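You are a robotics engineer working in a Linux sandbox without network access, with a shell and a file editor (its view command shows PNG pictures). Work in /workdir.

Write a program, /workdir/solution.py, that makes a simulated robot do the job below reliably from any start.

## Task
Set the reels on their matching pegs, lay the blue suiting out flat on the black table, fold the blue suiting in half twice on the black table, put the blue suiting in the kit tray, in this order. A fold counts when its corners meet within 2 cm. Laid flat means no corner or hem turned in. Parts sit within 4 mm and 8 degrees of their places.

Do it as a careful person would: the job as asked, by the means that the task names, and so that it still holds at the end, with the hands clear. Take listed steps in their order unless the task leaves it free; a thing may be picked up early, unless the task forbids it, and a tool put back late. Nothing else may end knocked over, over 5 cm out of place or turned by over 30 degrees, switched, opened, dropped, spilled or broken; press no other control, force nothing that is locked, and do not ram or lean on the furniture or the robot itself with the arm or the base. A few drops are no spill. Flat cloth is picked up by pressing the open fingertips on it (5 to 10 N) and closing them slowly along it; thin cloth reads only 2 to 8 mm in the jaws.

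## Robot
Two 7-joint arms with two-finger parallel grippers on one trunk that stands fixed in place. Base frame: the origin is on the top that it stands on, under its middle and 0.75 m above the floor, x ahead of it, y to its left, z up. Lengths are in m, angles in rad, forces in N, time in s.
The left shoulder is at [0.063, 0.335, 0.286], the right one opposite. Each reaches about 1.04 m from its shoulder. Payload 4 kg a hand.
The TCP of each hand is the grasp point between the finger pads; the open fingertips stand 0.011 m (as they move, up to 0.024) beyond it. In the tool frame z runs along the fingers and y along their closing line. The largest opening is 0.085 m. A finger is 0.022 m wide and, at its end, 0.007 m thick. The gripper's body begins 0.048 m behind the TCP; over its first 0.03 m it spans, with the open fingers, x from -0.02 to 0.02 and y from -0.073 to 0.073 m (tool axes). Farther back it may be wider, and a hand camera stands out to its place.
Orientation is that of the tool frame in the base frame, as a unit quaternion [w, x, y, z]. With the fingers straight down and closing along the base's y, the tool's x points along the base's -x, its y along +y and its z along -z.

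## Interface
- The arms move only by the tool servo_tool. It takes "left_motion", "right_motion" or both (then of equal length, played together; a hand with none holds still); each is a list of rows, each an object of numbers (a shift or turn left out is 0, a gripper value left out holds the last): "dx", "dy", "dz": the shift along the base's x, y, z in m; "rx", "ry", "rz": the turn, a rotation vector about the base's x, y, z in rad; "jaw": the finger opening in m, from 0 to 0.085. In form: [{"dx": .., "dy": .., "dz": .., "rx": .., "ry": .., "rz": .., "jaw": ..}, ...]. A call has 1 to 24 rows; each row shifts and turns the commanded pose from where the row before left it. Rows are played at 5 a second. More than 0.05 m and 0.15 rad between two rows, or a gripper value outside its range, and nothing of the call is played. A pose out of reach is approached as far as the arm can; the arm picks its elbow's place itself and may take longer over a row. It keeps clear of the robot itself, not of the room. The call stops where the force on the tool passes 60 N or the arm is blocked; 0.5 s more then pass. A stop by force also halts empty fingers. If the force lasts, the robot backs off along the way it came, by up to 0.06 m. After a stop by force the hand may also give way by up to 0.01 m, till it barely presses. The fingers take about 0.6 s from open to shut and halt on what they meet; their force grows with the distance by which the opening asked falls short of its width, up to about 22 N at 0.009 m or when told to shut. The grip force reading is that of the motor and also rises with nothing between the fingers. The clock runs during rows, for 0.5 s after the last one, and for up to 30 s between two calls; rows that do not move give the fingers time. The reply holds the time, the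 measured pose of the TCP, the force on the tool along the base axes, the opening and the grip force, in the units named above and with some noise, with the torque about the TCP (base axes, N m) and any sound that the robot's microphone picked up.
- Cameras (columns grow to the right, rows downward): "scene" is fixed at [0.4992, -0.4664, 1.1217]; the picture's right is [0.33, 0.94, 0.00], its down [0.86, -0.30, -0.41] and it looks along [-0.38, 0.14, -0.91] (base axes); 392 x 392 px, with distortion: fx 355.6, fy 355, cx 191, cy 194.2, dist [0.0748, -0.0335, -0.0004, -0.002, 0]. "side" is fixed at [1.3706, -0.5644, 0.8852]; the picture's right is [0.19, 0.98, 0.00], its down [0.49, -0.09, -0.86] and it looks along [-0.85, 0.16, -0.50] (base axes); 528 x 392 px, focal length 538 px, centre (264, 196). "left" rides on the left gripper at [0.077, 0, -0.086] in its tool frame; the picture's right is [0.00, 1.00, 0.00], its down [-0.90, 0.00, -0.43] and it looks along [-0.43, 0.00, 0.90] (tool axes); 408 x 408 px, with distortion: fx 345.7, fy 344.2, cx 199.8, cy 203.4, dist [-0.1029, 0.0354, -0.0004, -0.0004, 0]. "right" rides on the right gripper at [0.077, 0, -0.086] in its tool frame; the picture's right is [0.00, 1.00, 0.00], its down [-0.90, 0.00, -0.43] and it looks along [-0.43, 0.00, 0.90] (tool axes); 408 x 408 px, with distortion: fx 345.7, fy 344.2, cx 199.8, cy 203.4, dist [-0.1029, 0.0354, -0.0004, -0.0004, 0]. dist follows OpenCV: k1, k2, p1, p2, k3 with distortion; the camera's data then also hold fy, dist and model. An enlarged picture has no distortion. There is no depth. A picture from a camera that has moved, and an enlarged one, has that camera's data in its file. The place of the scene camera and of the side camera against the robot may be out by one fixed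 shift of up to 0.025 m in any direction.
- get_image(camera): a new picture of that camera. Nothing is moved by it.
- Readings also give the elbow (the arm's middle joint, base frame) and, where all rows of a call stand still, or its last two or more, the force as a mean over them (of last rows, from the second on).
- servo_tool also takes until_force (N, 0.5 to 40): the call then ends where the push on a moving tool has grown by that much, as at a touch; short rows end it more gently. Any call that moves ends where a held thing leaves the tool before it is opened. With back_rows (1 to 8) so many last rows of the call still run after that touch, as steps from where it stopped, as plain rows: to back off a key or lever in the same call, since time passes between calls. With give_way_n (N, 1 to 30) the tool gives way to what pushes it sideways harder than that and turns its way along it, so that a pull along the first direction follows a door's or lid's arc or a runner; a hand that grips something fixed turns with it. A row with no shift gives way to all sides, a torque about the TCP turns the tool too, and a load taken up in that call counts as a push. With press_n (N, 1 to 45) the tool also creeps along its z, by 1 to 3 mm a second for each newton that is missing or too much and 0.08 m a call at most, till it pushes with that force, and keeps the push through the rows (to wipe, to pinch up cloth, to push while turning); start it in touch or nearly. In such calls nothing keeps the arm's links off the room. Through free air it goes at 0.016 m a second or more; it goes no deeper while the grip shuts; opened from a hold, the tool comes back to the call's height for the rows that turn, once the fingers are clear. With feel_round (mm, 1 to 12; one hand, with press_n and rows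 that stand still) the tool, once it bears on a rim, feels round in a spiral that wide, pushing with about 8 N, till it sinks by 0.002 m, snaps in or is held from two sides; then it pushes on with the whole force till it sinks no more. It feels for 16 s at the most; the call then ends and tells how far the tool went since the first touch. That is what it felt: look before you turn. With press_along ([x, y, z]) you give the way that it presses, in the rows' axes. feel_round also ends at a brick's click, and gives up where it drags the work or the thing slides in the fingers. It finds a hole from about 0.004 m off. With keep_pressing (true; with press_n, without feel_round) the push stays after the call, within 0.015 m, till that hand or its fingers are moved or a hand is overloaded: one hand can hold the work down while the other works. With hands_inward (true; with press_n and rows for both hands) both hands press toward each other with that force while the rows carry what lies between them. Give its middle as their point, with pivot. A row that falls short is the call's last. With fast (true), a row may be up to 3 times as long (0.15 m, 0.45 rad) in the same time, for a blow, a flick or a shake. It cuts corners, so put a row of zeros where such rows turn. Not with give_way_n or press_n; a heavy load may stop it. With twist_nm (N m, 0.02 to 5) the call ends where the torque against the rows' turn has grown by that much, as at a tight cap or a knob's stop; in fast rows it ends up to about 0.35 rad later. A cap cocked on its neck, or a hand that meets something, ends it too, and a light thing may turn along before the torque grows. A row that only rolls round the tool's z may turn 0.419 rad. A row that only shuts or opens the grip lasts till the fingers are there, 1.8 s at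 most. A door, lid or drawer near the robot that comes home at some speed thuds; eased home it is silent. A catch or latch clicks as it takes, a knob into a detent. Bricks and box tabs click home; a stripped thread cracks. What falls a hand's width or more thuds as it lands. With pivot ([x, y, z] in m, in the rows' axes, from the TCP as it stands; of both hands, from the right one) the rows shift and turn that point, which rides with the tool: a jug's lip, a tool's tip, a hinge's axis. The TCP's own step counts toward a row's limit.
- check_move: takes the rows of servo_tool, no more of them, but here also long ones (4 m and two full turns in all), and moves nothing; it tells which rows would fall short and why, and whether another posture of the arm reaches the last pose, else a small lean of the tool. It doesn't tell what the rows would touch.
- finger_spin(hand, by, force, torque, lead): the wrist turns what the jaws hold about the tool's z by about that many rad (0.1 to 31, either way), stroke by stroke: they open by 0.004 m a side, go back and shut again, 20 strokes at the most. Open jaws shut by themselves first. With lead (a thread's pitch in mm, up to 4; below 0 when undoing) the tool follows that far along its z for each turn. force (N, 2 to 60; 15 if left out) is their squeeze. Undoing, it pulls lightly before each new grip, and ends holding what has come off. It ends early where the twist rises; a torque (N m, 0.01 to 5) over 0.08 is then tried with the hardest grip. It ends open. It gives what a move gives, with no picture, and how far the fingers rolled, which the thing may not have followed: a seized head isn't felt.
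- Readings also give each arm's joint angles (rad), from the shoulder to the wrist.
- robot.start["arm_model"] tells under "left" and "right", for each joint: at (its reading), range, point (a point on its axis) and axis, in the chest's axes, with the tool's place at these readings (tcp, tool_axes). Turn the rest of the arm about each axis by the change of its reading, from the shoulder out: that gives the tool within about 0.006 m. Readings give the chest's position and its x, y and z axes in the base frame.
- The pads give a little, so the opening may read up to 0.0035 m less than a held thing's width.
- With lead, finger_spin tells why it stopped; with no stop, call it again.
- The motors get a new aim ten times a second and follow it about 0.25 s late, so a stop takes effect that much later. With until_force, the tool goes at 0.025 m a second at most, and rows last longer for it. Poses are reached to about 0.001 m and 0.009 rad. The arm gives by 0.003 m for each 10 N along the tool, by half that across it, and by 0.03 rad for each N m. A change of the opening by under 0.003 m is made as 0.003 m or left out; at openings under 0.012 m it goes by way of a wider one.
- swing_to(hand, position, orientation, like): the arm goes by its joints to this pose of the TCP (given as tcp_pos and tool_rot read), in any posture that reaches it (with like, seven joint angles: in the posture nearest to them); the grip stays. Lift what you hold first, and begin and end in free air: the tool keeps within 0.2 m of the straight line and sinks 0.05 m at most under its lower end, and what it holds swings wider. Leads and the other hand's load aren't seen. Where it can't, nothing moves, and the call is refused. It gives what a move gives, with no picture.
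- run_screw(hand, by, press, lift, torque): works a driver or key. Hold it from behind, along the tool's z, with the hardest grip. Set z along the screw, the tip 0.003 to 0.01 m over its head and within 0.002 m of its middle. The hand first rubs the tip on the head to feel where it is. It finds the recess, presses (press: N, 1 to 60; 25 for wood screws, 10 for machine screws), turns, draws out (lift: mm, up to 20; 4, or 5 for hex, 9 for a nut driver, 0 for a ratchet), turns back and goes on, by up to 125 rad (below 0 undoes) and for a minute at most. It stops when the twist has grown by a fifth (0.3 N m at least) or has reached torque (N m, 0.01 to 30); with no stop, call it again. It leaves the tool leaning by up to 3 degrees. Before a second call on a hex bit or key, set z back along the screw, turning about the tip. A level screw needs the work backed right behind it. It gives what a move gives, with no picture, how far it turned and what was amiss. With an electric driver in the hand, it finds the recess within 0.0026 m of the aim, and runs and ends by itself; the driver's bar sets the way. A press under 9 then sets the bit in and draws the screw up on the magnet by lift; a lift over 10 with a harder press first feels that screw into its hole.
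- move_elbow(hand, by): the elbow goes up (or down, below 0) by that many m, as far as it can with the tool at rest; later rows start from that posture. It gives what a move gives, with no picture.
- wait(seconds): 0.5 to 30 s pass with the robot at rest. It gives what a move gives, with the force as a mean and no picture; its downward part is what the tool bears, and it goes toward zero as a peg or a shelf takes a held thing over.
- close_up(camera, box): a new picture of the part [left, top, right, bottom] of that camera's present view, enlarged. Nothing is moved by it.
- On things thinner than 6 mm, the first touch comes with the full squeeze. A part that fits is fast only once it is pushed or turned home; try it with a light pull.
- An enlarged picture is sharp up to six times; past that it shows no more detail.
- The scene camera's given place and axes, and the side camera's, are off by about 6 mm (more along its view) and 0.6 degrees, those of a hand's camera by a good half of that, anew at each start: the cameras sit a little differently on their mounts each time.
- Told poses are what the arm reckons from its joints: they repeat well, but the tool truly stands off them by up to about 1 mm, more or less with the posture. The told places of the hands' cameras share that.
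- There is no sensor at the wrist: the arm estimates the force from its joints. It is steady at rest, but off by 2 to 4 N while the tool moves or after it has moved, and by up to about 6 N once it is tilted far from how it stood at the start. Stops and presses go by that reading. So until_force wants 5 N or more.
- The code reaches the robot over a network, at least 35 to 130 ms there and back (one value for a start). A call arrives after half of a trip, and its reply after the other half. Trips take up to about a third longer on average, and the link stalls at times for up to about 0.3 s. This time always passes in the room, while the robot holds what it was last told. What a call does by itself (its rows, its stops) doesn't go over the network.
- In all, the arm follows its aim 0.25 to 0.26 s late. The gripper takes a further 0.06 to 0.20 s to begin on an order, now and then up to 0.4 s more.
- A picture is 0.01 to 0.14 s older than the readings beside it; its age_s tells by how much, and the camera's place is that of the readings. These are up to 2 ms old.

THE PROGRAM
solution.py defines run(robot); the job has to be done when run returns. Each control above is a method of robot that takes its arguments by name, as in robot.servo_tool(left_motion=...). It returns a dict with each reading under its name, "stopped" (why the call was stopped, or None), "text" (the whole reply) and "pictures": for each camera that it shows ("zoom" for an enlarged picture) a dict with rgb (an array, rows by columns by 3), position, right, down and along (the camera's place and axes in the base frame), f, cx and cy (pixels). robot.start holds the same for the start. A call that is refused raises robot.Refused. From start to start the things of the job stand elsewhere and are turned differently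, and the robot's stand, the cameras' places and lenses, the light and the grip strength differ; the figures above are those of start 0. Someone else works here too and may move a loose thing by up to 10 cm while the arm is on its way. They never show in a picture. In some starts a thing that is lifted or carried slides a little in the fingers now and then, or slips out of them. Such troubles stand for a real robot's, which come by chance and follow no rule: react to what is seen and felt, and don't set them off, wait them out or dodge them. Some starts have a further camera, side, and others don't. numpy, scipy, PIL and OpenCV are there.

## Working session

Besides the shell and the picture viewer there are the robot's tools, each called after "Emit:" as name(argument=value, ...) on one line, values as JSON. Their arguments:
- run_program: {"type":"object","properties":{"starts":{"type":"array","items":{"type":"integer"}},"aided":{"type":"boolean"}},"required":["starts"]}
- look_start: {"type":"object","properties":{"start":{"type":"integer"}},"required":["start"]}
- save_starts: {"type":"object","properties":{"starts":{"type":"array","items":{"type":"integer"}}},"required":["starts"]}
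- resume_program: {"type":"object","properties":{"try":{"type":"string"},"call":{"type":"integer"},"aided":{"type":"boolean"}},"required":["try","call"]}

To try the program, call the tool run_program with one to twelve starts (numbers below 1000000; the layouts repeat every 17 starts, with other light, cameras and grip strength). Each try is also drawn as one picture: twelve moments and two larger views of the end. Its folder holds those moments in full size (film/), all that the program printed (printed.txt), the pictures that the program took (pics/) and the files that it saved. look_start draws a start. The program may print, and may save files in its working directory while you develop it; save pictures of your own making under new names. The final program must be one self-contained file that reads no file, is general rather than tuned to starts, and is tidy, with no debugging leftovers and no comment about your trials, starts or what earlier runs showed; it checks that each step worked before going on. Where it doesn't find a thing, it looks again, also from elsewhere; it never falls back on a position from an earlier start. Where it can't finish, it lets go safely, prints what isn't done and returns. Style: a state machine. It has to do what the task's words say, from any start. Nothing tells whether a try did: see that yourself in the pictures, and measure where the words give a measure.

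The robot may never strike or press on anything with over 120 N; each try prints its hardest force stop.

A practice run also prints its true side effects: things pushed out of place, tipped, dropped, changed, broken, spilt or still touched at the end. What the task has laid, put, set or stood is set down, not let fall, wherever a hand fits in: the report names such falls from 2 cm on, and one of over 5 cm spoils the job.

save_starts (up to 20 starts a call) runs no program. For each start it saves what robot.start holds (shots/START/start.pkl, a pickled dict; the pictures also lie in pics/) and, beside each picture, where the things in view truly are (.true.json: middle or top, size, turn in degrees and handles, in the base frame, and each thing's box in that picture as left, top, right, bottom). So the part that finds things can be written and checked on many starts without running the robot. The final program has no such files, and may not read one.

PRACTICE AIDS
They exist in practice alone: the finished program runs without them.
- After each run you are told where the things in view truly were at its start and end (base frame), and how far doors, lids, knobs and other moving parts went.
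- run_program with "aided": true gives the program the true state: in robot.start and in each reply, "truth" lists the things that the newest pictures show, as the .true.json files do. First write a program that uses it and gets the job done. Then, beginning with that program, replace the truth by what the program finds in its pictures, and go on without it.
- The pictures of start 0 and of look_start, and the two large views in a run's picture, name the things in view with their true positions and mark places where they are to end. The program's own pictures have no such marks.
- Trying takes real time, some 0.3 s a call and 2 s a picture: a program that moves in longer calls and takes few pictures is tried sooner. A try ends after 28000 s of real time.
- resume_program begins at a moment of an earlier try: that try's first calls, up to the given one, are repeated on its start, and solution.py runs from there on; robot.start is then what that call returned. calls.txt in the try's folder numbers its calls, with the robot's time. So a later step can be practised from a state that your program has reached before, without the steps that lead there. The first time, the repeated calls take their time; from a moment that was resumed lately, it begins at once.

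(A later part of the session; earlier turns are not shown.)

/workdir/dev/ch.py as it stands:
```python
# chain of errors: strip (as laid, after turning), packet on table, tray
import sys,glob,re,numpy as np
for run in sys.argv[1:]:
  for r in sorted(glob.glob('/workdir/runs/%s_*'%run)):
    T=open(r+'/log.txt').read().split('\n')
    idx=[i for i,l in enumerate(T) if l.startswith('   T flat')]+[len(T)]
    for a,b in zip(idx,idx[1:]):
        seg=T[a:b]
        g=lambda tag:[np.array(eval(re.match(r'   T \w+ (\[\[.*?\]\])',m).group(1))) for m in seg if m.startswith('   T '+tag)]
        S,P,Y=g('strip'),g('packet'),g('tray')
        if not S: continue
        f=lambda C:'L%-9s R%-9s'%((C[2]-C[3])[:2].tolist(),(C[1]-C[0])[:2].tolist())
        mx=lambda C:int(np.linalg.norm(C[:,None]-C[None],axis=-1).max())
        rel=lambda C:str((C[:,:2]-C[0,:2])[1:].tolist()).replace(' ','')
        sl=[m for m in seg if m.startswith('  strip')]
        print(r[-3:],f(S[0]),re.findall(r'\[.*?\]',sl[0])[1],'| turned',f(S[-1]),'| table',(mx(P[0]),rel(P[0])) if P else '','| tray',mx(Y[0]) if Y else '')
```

```bash
cd /workdir; cat src/60_reels.py; cat dev/hook.py dev/x3.py dev/cz.py dev/b.sh
```

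```text
# ---------------------------------------------------------------- the reels

REEL_GRIP = REEL_HEIGHT + 0.002  # the TCP stands this high over the foot of a reel that it holds
REEL_FACET = deg(30)  # jaws that shut midway between two such steps from the tray's axes don't roll a reel
PEG_TIP = 0.04
REEL_HOLDS = [(180, 0), (210, 0), (210, -10), (240, -12), (150, 0), (210, -18), (120, 0), (90, 0)]  # yaw and tilt, degrees


def clearance(way, things):
    """How near a broken line comes to any of some places."""
    line = np.concatenate([np.linspace(a[:2], b[:2], 30) for a, b in zip(way, way[1:])])
    return min((np.linalg.norm(line - t, axis=1).min() for t in things), default=1.0)


class ReelStates:
    """The left hand sets the reels on their pegs."""

    def look(self, camera):
        return brightened(self.rig.picture(camera))

    def locate_tray(self):
        rig, out = self.rig, None if self.discs is None else self.tray.out
        tray = find_tray(self.look("scene"), [0.15, 0.0], 1.0) if self.lately("locate_tray") == 1 else None
        for y in (0.0, -0.15, 0.15):
            if tray is None:
                rig.station("left", rig.camera_pose([0.22, y], 0.55, deg(20)), 0.2, 0.085)
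                tray = find_tray(self.look("left"), [0.22, y], 0.7, out)
        if tray is None:
            raise Trouble("the tray doesn't show")
        self.tray = tray
        return self.survey_tray

    def survey_tray(self):
        """Looks at the tray from three sides, which also tells how the camera sits on the hand."""
        rig, pictures = self.rig, []
        self.fallback = self.locate_tray
        yaws = sorted(map(deg, (30, 120, 210)), key=lambda yaw: abs(yaw - rig.pose("left")[3]))
        for yaw, z in zip(yaws, (0.31, 0.27, 0.23)):
            rig.travel({"left": pose(self.tray.centre, z, yaw, 0.22)}, height=0.14, jaw=0.085, strict=False)
            pictures.append(self.look("left"))
        self.survey = survey = TraySurvey(pictures, self.tray, self.discs is not None)
        rig.mount["left"] = rig.mount["left"] + survey.mount
        self.discs = survey.disc_tints if self.discs is None else self.discs
        self.tray, self.reels = survey.tray, survey.match(self.discs)
        self.fallback, self.reels_set = self.survey_tray, len(self.reels) == PEG_COUNT and not self.loose_reels()
        if len(self.reels) < PEG_COUNT:
            return self.stand_reel_up
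        return self.after_reels if self.reels_set else self.take_reel

    def loose_reels(self):
        return [k for k, place in self.reels.items() if np.linalg.norm(place - self.tray.pegs[k]) > 0.004]

    def carry_way(self, k):
        """Where reel k goes: in at its peg from the side of the open floor, or aside if that peg is taken."""
        others = [place for j, place in self.reels.items() if j != k]
        peg = self.tray.pegs[k]
        way = [self.reels[k], peg - 0.045 * self.tray.out, peg]
        if clearance([peg, peg], others) < 0.03:
            way = [self.reels[k], self.free_spot(others)]
        return way, clearance(way, others) > 2 * REEL_RADIUS + 0.005

    def free_spot(self, others):
        spots = [self.tray.place(a, b) for a in (-0.03, 0.02, -0.08) for b in (0.0, -0.055, 0.055)]
        return max(spots, key=lambda s: min(clearance([s, s], others), 0.09))

    def take_reel(self):
        rig = self.rig
        k = max(self.loose_reels(), key=lambda k: (len(self.carry_way(k)[0]), self.carry_way(k)[1], self.tray.local(self.reels[k])[0]))
        way, low = self.carry_way(k)
        floor = self.tray.floor_at(way[0])
        others = [place for j, place in self.reels.items() if j != k] + list(self.tray.pegs)
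        for yaw, tilt in np.radians(REEL_HOLDS):
            yaw = nearest_turn(bearing(self.tray.out) + REEL_FACET / 2, yaw, REEL_FACET)
            fingers = [way[0] + 0.03 * left_of(heading(yaw)) * side for side in (-1, 1)]
            poses = [pose(way[0], z, yaw, tilt) for z in (0.13, floor + REEL_GRIP)] + [pose(way[-1], z, yaw, tilt) for z in (0.12, REEL_GRIP)]
            if min(clearance([f, f], [o for o in others if np.linalg.norm(o - way[0]) > 0.02]) for f in fingers) > 0.024 and rig.reaches({"left": poses}, 0.05):
                break
        else:
            raise Trouble("no hold reaches both the reel and its peg")
        rig.travel({"left": poses[0]}, height=0.13, jaw=0.052)
        seen = find_reels(self.look("left"), way[0], 0.06, floor + REEL_HEIGHT, shaded=True)
        if not seen or np.linalg.norm(seen[0] - way[0]) > 0.005:
            raise Trouble("the reel isn't where it was")
        self.reels[k] = seen[0]
        grip = pose(seen[0], floor + REEL_GRIP, yaw, tilt)
        rig.move({"left": [grip + [0, 0, 0.035, 0, 0, 0]]})
        if rig.move({"left": [grip]}, until_force=10):
            raise Trouble("the fingers met something on the way down to the reel")
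        rig.trim("left", grip)
        rig.play({"left": [{"jaw": 0.04}, {"jaw": 0.02}]})
        if abs(rig.gap("left") - 2 * REEL_RADIUS) > 0.006:
            raise Trouble("the jaws didn't shut on the reel")
        at = rig.pose("left")
        foot = np.r_[seen[0], floor] - at[:3]
        foot[:2] -= (foot[:2] @ left_of(heading(yaw))) * left_of(heading(yaw))  # the jaws centre it
        self.held = (k, grip, tool_axes(at).T @ foot, low)
        return self.set_reel

    def set_reel(self):
        rig = self.rig
        k, grip, foot, low = self.held
        way = self.carry_way(k)[0]

        def with_foot_at(xy, z, turned):
            return np.r_[np.r_[xy, z] - tool_axes(turned) @ foot, turned[3:]]

        height = (PEG_TIP if low else REEL_TOP) + 0.008
        rig.move({"left": [with_foot_at(p, height, grip) for p in way]}, step=0.025)
        picture = self.look("left")
        at = rig.pose("left")
        top = at[:3] + tool_axes(at) @ foot + [0, 0, REEL_HEIGHT]
        seen = [s for s in find_reels(picture, top, 0.05, top[2], shaded=True) if np.linalg.norm(s - top[:2]) < 0.006]
        if not seen and self.lately("put_reel_back") < 3:
            raise Trouble("the reel has slid in the fingers")
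        aim, across = way[-1], left_of(heading(at[3]))
        disc = fit_circle(picture, aim, DISC_RADIUS, TRAY_FLOOR, 0.003)
        say('in hand', k, [r3((s - top[:2]) * 1000, 1) for s in seen], 'disc', None if disc is None else r3((disc - way[-1]) * 1000, 1), 'gap', rig.gap('left'), 't', rig.now['time'])
        if seen and disc is not None:
            aim = (aim + disc) / 2 + across * (((disc - aim) / 2 - seen[0] + top[:2]) @ across)
        rig.trim("left", with_foot_at(aim, height, at))
        seat = with_foot_at(aim, TRAY_FLOOR + 0.001, at)
        rig.move({"left": [seat]}, step=0.01, until_force=6)
        if rig.pose("left")[2] - seat[2] > 0.015:
            rig.shift(["left"], [0, 0, 0.002])
            rig.play({"left": [{}]}, press_n=8, press_along=[0, 0, -1], feel_round=5)
            say('  felt', rig.now['text'][:300])
            rig.move({"left": [np.r_[rig.pose("left")[:2], seat[2:]]]}, step=0.01, until_force=8)
        if rig.pose("left")[2] - seat[2] > 0.015:
            raise Trouble("the reel didn't go onto its peg")
        self.leave_reel()
        self.reels[k] = way[-1]
        return self.take_reel if self.loose_reels() else self.survey_tray

    def leave_reel(self):
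        self.rig.play({"left": [{"jaw": 0.044}, {"dz": 0.03}, {"dz": 0.04}]})
        self.held = None

    def put_reel_back(self):
        rig, grip = self.rig, self.held[1]
        self.history.append("put_reel_back")
        if rig.gap("left") > 0.028:
            rig.travel({"left": grip + [0, 0, 0.035, 0, 0, 0]}, height=0.13, step=0.025, strict=False)
            rig.move({"left": [grip]}, step=0.01, until_force=6, strict=False)
        self.leave_reel()

    def stand_reel_up(self):
        raise Trouble("a reel is missing")


# ---- dev hook
import pickle, time as _time
LOG, PICS, TRUTH, LENIENT = [], [], {}, False
def r3(v, n=3): return np.round(np.asarray(v, float), n).tolist()
def say(*a):
    LOG.append(' '.join(str(x) for x in a))
    open('log.txt', 'w').write('\n'.join(LOG) + '\n')
def dump(): pickle.dump(PICS, open('log.pkl', 'wb'))
_init, _call = Rig.__init__, Rig.call
def init(self, robot):
    if 'arm_model' not in robot.start:
        robot.start.update({k: v for k, v in robot.wait(seconds=0.5).items() if k != 'pictures'})
        robot.start['arm_model'] = {'left': {'point': [[0.06, 0.33, -0.1283], [0.0627, 0.3347, 0.0]]}, 'right': {'point': [[0.06, -0.33, -0.1283], [0.0569, -0.3344, 0.0]]}}
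        robot.start['pictures'] = {}
    self.ncalls = 0
    for t in robot.start.get('truth') or []: TRUTH[t['name'] + ('_top' if 'top' in t else '')] = t
    _init(self, robot)
def call(self, tool, **kw):
    self.ncalls += 1
    r = _call(self, tool, **kw)
    for t in r.get('truth') or []: TRUTH[t['name'] + ('_top' if 'top' in t else '')] = t
    if tool in ('get_image', 'close_up'):
        PICS.append(dict(cam=kw['camera'], pic=r['pictures'][kw['camera'] if tool == 'get_image' else 'zoom'], truth=r.get('truth'), tag=getattr(self, 'tag', ''), n=self.ncalls,
                         tcp={h: (self.now[h + '_tcp_pos'], self.now[h + '_tool_rot'], self.now[h + '_finger_gap']) for h in HANDS}))
    return r
Rig.__init__, Rig.call = init, call
def note(kind, **kw):
    if kind == 'cloth':
        c = kw['cloth']; t = TRUTH.get('blue suiting', {})
        say('look %d' % (len(PICS) - 1), 'open', t.get('lies_open'), 'top', t.get('top_z'), np.round(np.array(t.get('own_corners', [])) * 1000).astype(int).tolist())
        PICS[-1]['cloth'] = dict(outline=c.outline, hem=c.hem, corner=c.corner, tips=c.tips, centre=c.centre)
    else:
        PICS[-1].update(kw)
def truth(tag, quad=None):
    t = TRUTH.get('blue suiting')
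    if not t: return
    C = np.array(t['own_corners']) * 1000
    d = np.linalg.norm(C[:, None] - C[None], axis=-1)
    extra = ''
    if tag == 'flat':
        m = C[:, :2].mean(0); truth.order = [int(np.argmin(np.linalg.norm(C[:, :2] - q * 1000, axis=1))) for q in quad]
        extra = 'seen-true %s' % np.round(quad * 1000 - C[truth.order, :2]).astype(int).tolist()
    C = C[getattr(truth, 'order', [0, 1, 2, 3])]
    if tag in ('strip', 'laid', 'hang', 'left'): extra = 'R %s L %s' % ((C[1] - C[0]).round().astype(int).tolist(), (C[2] - C[3]).round().astype(int).tolist())
    if d.max() < 90: extra = 'rel %s max %d' % ((C - C.mean(0)).round().astype(int).tolist(), d.max())
    say('   T', tag, C.round().astype(int).tolist(), 'open', t.get('lies_open'), 'top', t.get('top_z'), extra)
def study(job):
    """extra looks at the open corner of a packet"""
    rig = job.rig
    if job.cloth is None: return
    c = squared_up(job.cloth.quad())
    yaw = rig.pose('right')[3]
    try:
        rig.tag = 'study'
        rig.close_up('right', [*c[1], 0.004], 0.16)
        rig.travel({'right': pose(c[1] + [0.05, -0.03], 0.15, deg(160), 0.0)}, height=0.15, strict=False)
        rig.close_up('right', [*c[1], 0.004], 0.12)
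    except Trouble as t: say('study', t)
    rig.tag = ''
_is_packet, _judge_tray = Job.is_packet, Job.judge_tray
def is_packet(self, cloth):
    self.rig.tag = 'corner'
    self.rig.close_up('right', [*squared_up(cloth.quad())[1], 0.003], 0.1)
    self.rig.tag = ''
    return _is_packet(self, cloth)
Job.is_packet = is_packet
def run(robot):
    global TIME_LIMIT
    TIME_LIMIT = 1000
    job = Job(robot)
    try: job.run()
    finally:
        say(dict(Counter(job.history)), job.rig.now['time'])
        dump()
import sys,pickle,glob,re
sys.path.insert(0,'/workdir/dev')
from mont import mont
exec(''.join(open(f).read() for f in sorted(glob.glob('/workdir/src/*.py'))))
ims=[];lab=[]
for r in sorted(glob.glob('/workdir/runs/%s_*'%sys.argv[1])):
    L=pickle.load(open(r+'/log.pkl','rb'))
    e=[e for e in L if e['tag']=='corner'][0]
    C=np.array([t for t in e['truth'] if t['name']=='blue suiting'][0]['own_corners'])
    v=TopView(e['pic'],C.mean(0)[:2]+[-0.012,0.012],0.075,0.002,0.00023)
    im=np.ascontiguousarray((255*(np.clip(v.rgb/np.percentile(v.rgb,99),0,1))**0.8).astype(np.uint8)[...,::-1])
    for c in C: cv2.circle(im,tuple(int(a) for a in ((c[:2]-v.origin)/v.step)[::-1]),2,(255,0,255),-1)
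    ims.append(im); lab.append(r[-3:])
mont(ims,'/workdir/view/a.png',4,1.0,lab)
#!/bin/bash
# usage: b.sh [extra files]  -> solution.py = src/* + extras
cd /workdir; cat src/*.py "$@" > solution.py; python -m py_compile solution.py && wc -l solution.py
```

```bash
cd /workdir; cat dev/f5.py; python dev/f5.py 066; python dev/f6.py 066; python dev/ch.py 066; tail -30 runs/066_*620/log.txt | cut -c1-260
```

```text
# fold 1: seen and true offsets
import sys,glob,re,numpy as np
rows=[];X=[];Z=[]
for run in sys.argv[1:]:
  for r in sorted(glob.glob('/workdir/runs/%s_*'%run)):
    T=open(r+'/log.txt').read().split('\n')
    for i,l in enumerate(T):
        if not l.startswith('   T flat'): continue
        seg=[]
        for m in T[i+1:]:
            if m.startswith('   T flat') or re.match(r'[a-z_]+: ',m): break
            seg.append(m)
            if m.startswith('   T left'): break
        if not seg or not seg[-1].startswith('   T left'): continue
        hems=[eval(m[6:]) for m in seg if m.startswith('  hem')]
        g=lambda tag:[np.array(eval(re.match(r'   T \w+ (\[\[.*?\]\])',m).group(1))) for m in seg if m.startswith('   T '+tag)][-1]
        aside=float([m for m in seg if m.startswith('  aside ')][0].split()[1])*1000
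        a,b=hems[0],hems[-1]
        if None in (a['left'],a['right'],b['left'],b['right']): print(r[-3:],'none',hems); continue
        sl,sr=b['left'][1]-a['left'][1],b['right'][1]-a['right'][1]
        G,K,F=g('gripped'),g('look'),g('left')
        tl,tr=K[3,1]-G[2,1],K[0,1]-G[1,1]
        slack=np.clip(2+(sl-sr)/4,0,5)
        print(r[-3:],len(hems)-1,'seen L%3d R%3d true L%3d R%3d | moved L%3d R%3d | top moved L%3d R%3d | low moved y L%3d R%3d x L%3d R%3d | low x seen %3d %3d true %3d %3d | top x %3d %3d |'%(sl,sr,tl,tr,aside+slack,aside-slack,F[2,1]-G[2,1],F[1,1]-G[1,1],F[3,1]-K[3,1],F[0,1]-K[0,1],F[3,0]-K[3,0],F[0,0]-K[0,0],b['left'][0]-380,b['right'][0]-380,K[3,0]-380,K[0,0]-380,F[2,0]-380,F[1,0]-380),'L',(F[2]-F[3])[:2],'R',(F[1]-F[0])[:2])
        rows.append((sl,sr,tl,tr,aside+slack,(F[2]-F[3])[1])); Z.append((aside,sl,sr,b["left"][0]-380,b["right"][0]-380,*(F[2]-F[3])[:2],*(F[1]-F[0])[:2])); X.append((b["left"][0]-380,b["right"][0]-380,aside+slack-max(sl,sr+1),0,(F[2]-F[3])[0],(F[1]-F[0])[0]))
R=np.array(rows,float); ok=np.abs(R[:,5])<15; R=R[ok]
print('seen-true L',(R[:,0]-R[:,2]).mean(),(R[:,0]-R[:,2]).std(),'R',(R[:,1]-R[:,3]).mean(),(R[:,1]-R[:,3]).std())
for name,p in (('left only',R[:,0]),('mean',R[:,:2].mean(1)),('3:1',0.75*R[:,0]+0.25*R[:,1]),('half left',0.5*R[:,0]),('none',0*R[:,0]),('true',R[:,2])):
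    e=R[:,5]-(R[:,4]-p); print(name,e.mean().round(1),e.std().round(1))
for k in (-2,0,1,2,3):
    p=np.maximum(R[:,0],R[:,1]+k); e=R[:,5]-(R[:,4]-p); print('max',k,e.mean().round(1),e.std().round(1))
    p=(np.maximum(R[:,0],R[:,1]+k)+R[:,1])/2; e=R[:,5]-(R[:,4]-p); print('   maxmean',k,e.mean().round(1),e.std().round(1))
X=np.array(X,float); X=X[(np.abs(X[:,4:]).max(1)<17)]
for name,y in (('Lx',X[:,4]),('Rx',X[:,5])):
    A=np.c_[np.ones(len(X)),np.clip(-X[:,0],5,25)-5,np.clip(-X[:,1],5,25)-5,X[:,2]]
    c=np.linalg.lstsq(A,y,rcond=None)[0]; print(name,c.round(2),(y-A@c).std().round(1),y.std().round(1))
A=np.c_[np.ones(len(R)),R[:,4],R[:,0],R[:,1]]; c=np.linalg.lstsq(A,R[:,5],rcond=None)[0]; print('Ly on 1,moved,seenL,seenR',c.round(2),(R[:,5]-A@c).std().round(1))
Z=np.array(Z,float); Z=Z[np.abs(Z[:,5:]).max(1)<17]
A=np.c_[np.ones(len(Z)),Z[:,0]-Z[:,1:3].mean(1),Z[:,1:3].mean(1),np.clip(-Z[:,3],5,25)-5,np.clip(-Z[:,4],5,25)-5]
for k,name in enumerate(('Lx','Ly','Rx','Ry')):
    y=Z[:,5+k]; c=np.linalg.lstsq(A,y,rcond=None)[0]; print(name,'on 1,net,mean,deepL,deepR',c.round(2),(y-A@c).std().round(1),y.std().round(1))
613 2 seen L-17 R-13 true L-20 R-18 | moved L-25 R-27 | top moved L-26 R-30 | low moved y L -2 R -5 x L  1 R 16 | low x seen  -4 -28 true  -4 -30 | top x   1 -26 | L [ 4 -4] R [-12  -7]
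614 1 seen L  0 R  0 true L  0 R -9 | moved L -4 R -8 | top moved L -7 R-10 | low moved y L -2 R -3 x L -3 R  2 | low x seen -27 -29 true -27 -25 | top x -24 -33 | L [ 6 -5] R [-10   2]
615 1 seen L -1 R -8 true L -3 R-10 | moved L -8 R-15 | top moved L -7 R-15 | low moved y L  0 R -1 x L -3 R  6 | low x seen -14 -22 true -14 -23 | top x  -8 -19 | L [ 9 -4] R [-2 -4]
616 1 seen L  9 R 10 true L 11 R  7 | moved L  7 R  4 | top moved L 11 R  4 | low moved y L  1 R -2 x L  0 R  7 | low x seen -21  -2 true -22   1 | top x -17   5 | L [ 5 -1] R [-3 -1]
617 2 seen L  2 R -4 true L -1 R -1 | moved L -4 R-11 | top moved L -6 R -9 | low moved y L  0 R -1 x L -2 R 12 | low x seen  -7   0 true  -8  -1 | top x   2   8 | L [12 -5] R [-3 -7]
618 1 seen L -2 R -5 true L -1 R -6 | moved L -8 R-13 | top moved L -7 R-13 | low moved y L  0 R -2 x L -4 R  7 | low x seen -24 -24 true -23 -25 | top x -15 -21 | L [12 -6] R [-3 -5]
619 2 seen L  9 R  6 true L  9 R  6 | moved L  5 R  0 | top moved L  6 R  0 | low moved y L  0 R -2 x L  0 R  4 | low x seen  -8  -2 true  -8  -3 | top x  -6   1 | L [ 2 -3] R [ 0 -4]
620 2 seen L-17 R-21 true L-23 R-21 | moved L-28 R-34 | top moved L-31 R-32 | low moved y L -1 R -6 x L -9 R 16 | low x seen  -2 -24 true  -2 -23 | top x   8 -15 | L [19 -7] R [-8 -5]
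620 3 seen L  6 R  5 true L  2 R  3 | moved L  3 R -1 | top moved L  4 R  0 | low moved y L  1 R -2 x L -1 R  5 | low x seen -20 -15 true -22 -12 | top x -22 -15 | L [1 1] R [-8 -1]
621 1 seen L 12 R 16 true L 28 R 14 | moved L 13 R 11 | top moved L 15 R  9 | low moved y L  1 R -1 x L  3 R  3 | low x seen -14  -2 true -16   4 | top x -20   9 | L [ -7 -14] R [ 2 -4]
622 1 seen L -4 R -2 true L -4 R -4 | moved L -8 R-11 | top moved L -9 R-12 | low moved y L  2 R -3 x L -3 R  7 | low x seen -29 -31 true -31 -31 | top x -22 -27 | L [12 -7] R [-3 -5]
623 1 seen L-14 R-15 true L-13 R-16 | moved L-22 R-27 | top moved L-23 R-28 | low moved y L -2 R -4 x L -4 R 15 | low x seen   2 -19 true   5 -24 | top x   6 -18 | L [ 5 -8] R [-9 -8]
624 2 seen L-12 R-16 true L-14 R-21 | moved L-22 R-28 | top moved L-22 R-29 | low moved y L -2 R -5 x L -7 R 14 | low x seen  -5 -19 true  -4 -24 | top x  -3 -18 | L [ 8 -6] R [-8 -3]
seen-true L 0.0 5.114083119567588 R 2.230769230769231 2.8053203890477643
left only 0.3 4.9
mean -0.4 4.2
3:1 -0.1 4.5
half left 1.4 8.5
none 2.5 13.0
true 0.3 1.5
max -2 0.6 4.5
   maxmean -2 -0.3 4.1
max 0 1.1 4.2
   maxmean 0 0.0 4.0
max 1 1.5 4.1
   maxmean 1 0.2 4.0
max 2 2.0 4.0
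   maxmean 2 0.5 4.0
max 3 2.6 4.0
   maxmean 3 0.7 4.1
Lx [-4.37  0.33 -0.03 -1.13] 4.5 5.3
Rx [-3.55  0.21 -0.37 -0.13] 3.0 4.2
Ly on 1,moved,seenL,seenR [-9.15 -0.83  1.05  0.08] 3.3
Lx on 1,net,mean,deepL,deepR [-48.14  -7.86   1.41   0.91  -0.55] 2.8 5.3
Ly on 1,net,mean,deepL,deepR [-32.47  -4.09   1.07   0.26  -0.13] 3.4 3.6
Rx on 1,net,mean,deepL,deepR [-2.463e+01 -3.220e+00  1.300e+00 -2.000e-02 -0.000e+00] 2.9 4.2
Ry on 1,net,mean,deepL,deepR [-12.99  -1.1    0.52   0.1    0.13] 2.1 2.8
613 shear  -6 len 290 286 | grip x 18 24 | hang z  14  23 dx -41 -43 dy -15  -5 | x  10 -18 z   0   0 y -22 -20; x  -4 -30 z   0   0 y -20 -18; L [ 4 -4] R [-12  -7]
614 shear  -7 len 295 287 | grip x 23 1 | hang z  18  16 dx -28 -32 dy  -1  -9 | x -27 -25 z   0   0 y   0  -9; L [ 6 -5] R [-10   2]
615 shear  -4 len 285 292 | grip x 22 22 | hang z  26  15 dx -44 -40 dy  -6   0 | x -14 -23 z   0   0 y  -3 -10; L [ 9 -4] R [-2 -4]
616 shear  -7 len 289 292 | grip x 19 21 | hang z  18  14 dx  13  51 dy  -4   2 | x -22   1 z   0   0 y  11   7; L [ 5 -1] R [-3 -1]
617 shear  -5 len 289 298 | grip x 17 20 | hang z  11   8 dx -13 -18 dy  -2  -1 | x  10   9 z  -6 -12 y  -3  -2; x  -8  -1 z   0   0 y  -1  -1; L [12 -5] R [-3 -7]
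618 shear   0 len 292 296 | grip x 23 22 | hang z  18  20 dx -40 -54 dy  -2   4 | x -23 -25 z   0   0 y  -1  -6; L [12 -6] R [-3 -5]
619 shear   1 len 295 291 | grip x 20 20 | hang z  14   9 dx  12  18 dy   7   8 | x  11  13 z  -8  -5 y   7   5; x  -8  -3 z   0   0 y   9   6; L [ 2 -3] R [ 0 -4]
620 shear -14 len 285 294 | grip x 19 24 | hang z  15  15 dx -19 -22 dy -19 -13 | x   3 -20 z   0   0 y -24 -22; x  -2 -23 z   0   0 y -23 -21; L [19 -7] R [-8 -5]
620 shear -11 len 292 277 | grip x 16 15 | hang z  16  13 dx  40   4 dy -13   5 | x  15   0 z -19 -27 y  -1   3; x   2   8 z   2  -4 y   1   4; x -22 -12 z   0   0 y   2   3; L [1 1] R [-8 -1]
621 shear   3 len 285 297 | grip x 10 22 | hang z  18   9 dx  22  41 dy  23  10 | x -16   4 z   0   0 y  28  14; L [ -7 -14] R [ 2 -4]
622 shear  -6 len 286 294 | grip x 23 24 | hang z  18  15 dx   4   5 dy -15  -3 | x -31 -31 z   0   0 y  -4  -4; L [12 -7] R [-3 -5]
623 shear   1 len 295 288 | grip x 19 23 | hang z  14  18 dx  34  18 dy   2  -1 | x   5 -24 z  -1   0 y -13 -16; L [ 5 -8] R [-9 -8]
624 shear  -5 len 291 291 | grip x 11 23 | hang z   9  16 dx  18  20 dy -11 -15 | x   8 -15 z  -1   0 y -17 -23; x  -4 -24 z   0   0 y -14 -21; L [ 8 -6] R [-8 -3]
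613 L[4, -4]   R[-12, -7] [0.01, 0.003, 0.005] | turned L[-5, -5]  R[-8, 12]  | table (6, '[[-1,-3],[-2,-2],[2,2]]') | tray 6
614 L[6, -5]   R[-10, 2]  [0.005, 0.002, 0.002] | turned L[-5, -7]  R[-3, 10]  | table (9, '[[1,2],[-4,3],[4,8]]') | tray 11
615 L[9, -4]   R[-2, -4]  [0.007, 0.004, 0.004] | turned L[-4, -11] R[-3, 1]   | table (14, '[[-2,-1],[-6,-7],[1,5]]') | tray 13
616 L[5, -1]   R[-3, -1]  [0.004, 0.003, 0.003] | turned L[0, -6]   R[-1, 5]   | table (9, '[[-3,-2],[-1,2],[2,6]]') | tray 8
617 L[11, -5]  R[-4, -7]  [0.005, 0.004, 0.004] | turned L[-4, -13] R[-6, 2]   | table (12, '[[0,-1],[-5,-3],[0,8]]') | tray 13
618 L[12, -6]  R[-3, -5]  [0.007, 0.003, 0.0] | turned L[-4, -13] R[-6, 4]   | table (13, '[[-1,-2],[-4,0],[3,11]]') | tray 14
619 L[2, -3]   R[0, -4]   [0.002, 0.002, 0.002] | turned L[-4, -1]  R[-6, 0]   | table (6, '[[3,-1],[-1,0],[5,-1]]') | tray 9
620 L[18, -8]  R[-8, -4]  [0.006, 0.006, 0.005] | turned L[-4, -18] R[-7, 8]   | table (20, '[[-3,-1],[-7,-6],[2,12]]') | tray 23
620 L[1, 1]    R[-8, -1]  [0.005, 0.002, 0.006] | turned L[0, 0]    R[-2, 9]   | table  | tray 
621 L[-7, -14] R[2, -4]   [0.003, 0.002, 0.003] | turned L[-15, 7]  R[-5, 2]   | table (20, '[[4,-1],[-10,11],[5,1]]') | tray 22
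622 L[12, -7]  R[-3, -5]  [0.006, 0.006, 0.005] | turned L[-6, -13] R[-8, 8]   | table (17, '[[-1,-2],[-3,4],[0,15]]') | tray 16
623 L[5, -8]   R[-9, -8]  [0.008, 0.003, 0.006] | turned L[-8, -6]  R[-10, 8]  | table (10, '[[2,-2],[-5,-2],[5,1]]') | tray 12
624 L[8, -6]   R[-8, -3]  [0.008, 0.005, 0.005] | turned L[-5, -9]  R[-4, 5]   | table (13, '[[-1,-1],[-2,5],[5,11]]') | tray 12
   T pushed [[113, -714, 10], [399, -704, 2], [397, -417, -8], [106, -432, 0]] open 0.97 top 0.01 
  hem {'left': [398.0, -420.0], 'right': [396.0, -710.0]}
   T open [[113, -714, 10], [399, -704, 2], [396, -417, -8], [106, -432, 0]] open 0.97 top 0.01 
   T gripped [[113, -714, 10], [395, -706, 1], [396, -417, 9], [106, -432, 0]] open 0.97 top 0.011 
  gaps [0.0012, 0.0017] [[3.2, 2.6, 2.2], [-4.2, -4.3, 3.4]] 924.9
   T hang [[419, -701, 13], [425, -706, 296], [419, -416, 302], [455, -430, 16]] open 0.13 top 0.302 R [6, -5, 283] L [-36, 14, 286]
   T back [[380, -703, -26], [247, -706, 140], [247, -418, 149], [395, -419, -19]] open 0.55 top 0.149 
  hem {'left': [392.0, -418.0], 'right': [389.0, -707.0]}
   T look [[380, -703, -27], [332, -707, 49], [325, -417, 55], [395, -418, -19]] open 0.54 top 0.055 
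   T back [[388, -702, -3], [247, -706, 141], [249, -417, 147], [382, -416, 3]] open 0.54 top 0.147 
  hem {'left': [384.0, -415.0], 'right': [385.0, -705.0]}
   T look [[388, -702, -4], [332, -707, 50], [326, -417, 56], [382, -416, 2]] open 0.55 top 0.056 
   T back [[368, -703, 0], [247, -707, 139], [249, -418, 147], [358, -415, 0]] open 0.53 top 0.147 
  hem {'left': [360.0, -414.0], 'right': [365.0, -705.0]}
   T look [[368, -703, 0], [332, -707, 50], [325, -417, 54], [358, -415, 0]] open 0.51 top 0.054 
   T laid [[373, -705, 0], [363, -708, 15], [349, -414, 24], [358, -414, 0]] open 0.51 top 0.024 R [-10, -3, 15] L [-9, 0, 24]
  aside 0.001 953.1 [[0.9, 2.6, 1.1], [-2.7, -3.8, 1.3]]
   T left [[373, -705, 0], [365, -706, 2], [358, -413, 1], [357, -414, 0]] open 0.51 top 0.013 R [-8, -1, 2] L [1, 1, 1]
look 75 open 0.51 top 0.013 [[365, -706, 2], [358, -413, 1], [357, -414, 0], [373, -705, 0]]
   T strip [[373, -705, 0], [365, -706, 2], [358, -413, 1], [357, -414, 0]] open 0.51 top 0.013 R [-8, -1, 2] L [1, 1, 1]
  strip [0.147, 0.292, 0.149, 0.297] [0.005, 0.002, 0.006] 0.494
look 76 open 0.51 top 0.013 [[64, -599, 2], [359, -582, 1], [359, -582, 0], [66, -608, 0]]
   T strip [[66, -608, 0], [64, -599, 2], [359, -582, 1], [359, -582, 0]] open 0.51 top 0.013 R [-2, 9, 2] L [0, 0, 1]
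  strip [0.293, 0.146, 0.291, 0.144] [0.005, 0.004, 0.009] 0.485
   T pushed [[112, -579, 0], [110, -571, 2], [403, -565, -9], [402, -565, -9]] open 0.5 top 0.013 
  hem {'left': [401.0, -420.0], 'right': [401.0, -569.0]}
   T open [[112, -579, 0], [110, -571, 2], [403, -565, -9], [402, -565, -9]] open 0.5 top 0.013 
   T gripped [[112, -579, 0], [110, -571, 2], [405, -564, 6], [404, -564, 6]] open 0.5 top 0.013 
  gaps [0.0019, 0.0019] [[2.1, 1.3, 4.1], [-4.9, -3.9, 5.7]] 1007.9
{'locate_tray': 1, 'survey_tray': 4, 'take_reel': 4, 'set_reel': 4, 'judge_spread': 21, 'pull_open': 2, 'spread': 8, 'draw_back': 5, 'swivel': 2, 'draw_in': 3, 'smooth': 3, 'move_aside': 4, 'gauge_camera': 2, 'feel_edge': 1, 'push_out': 4, 'take_hem': 4, 'doub
```

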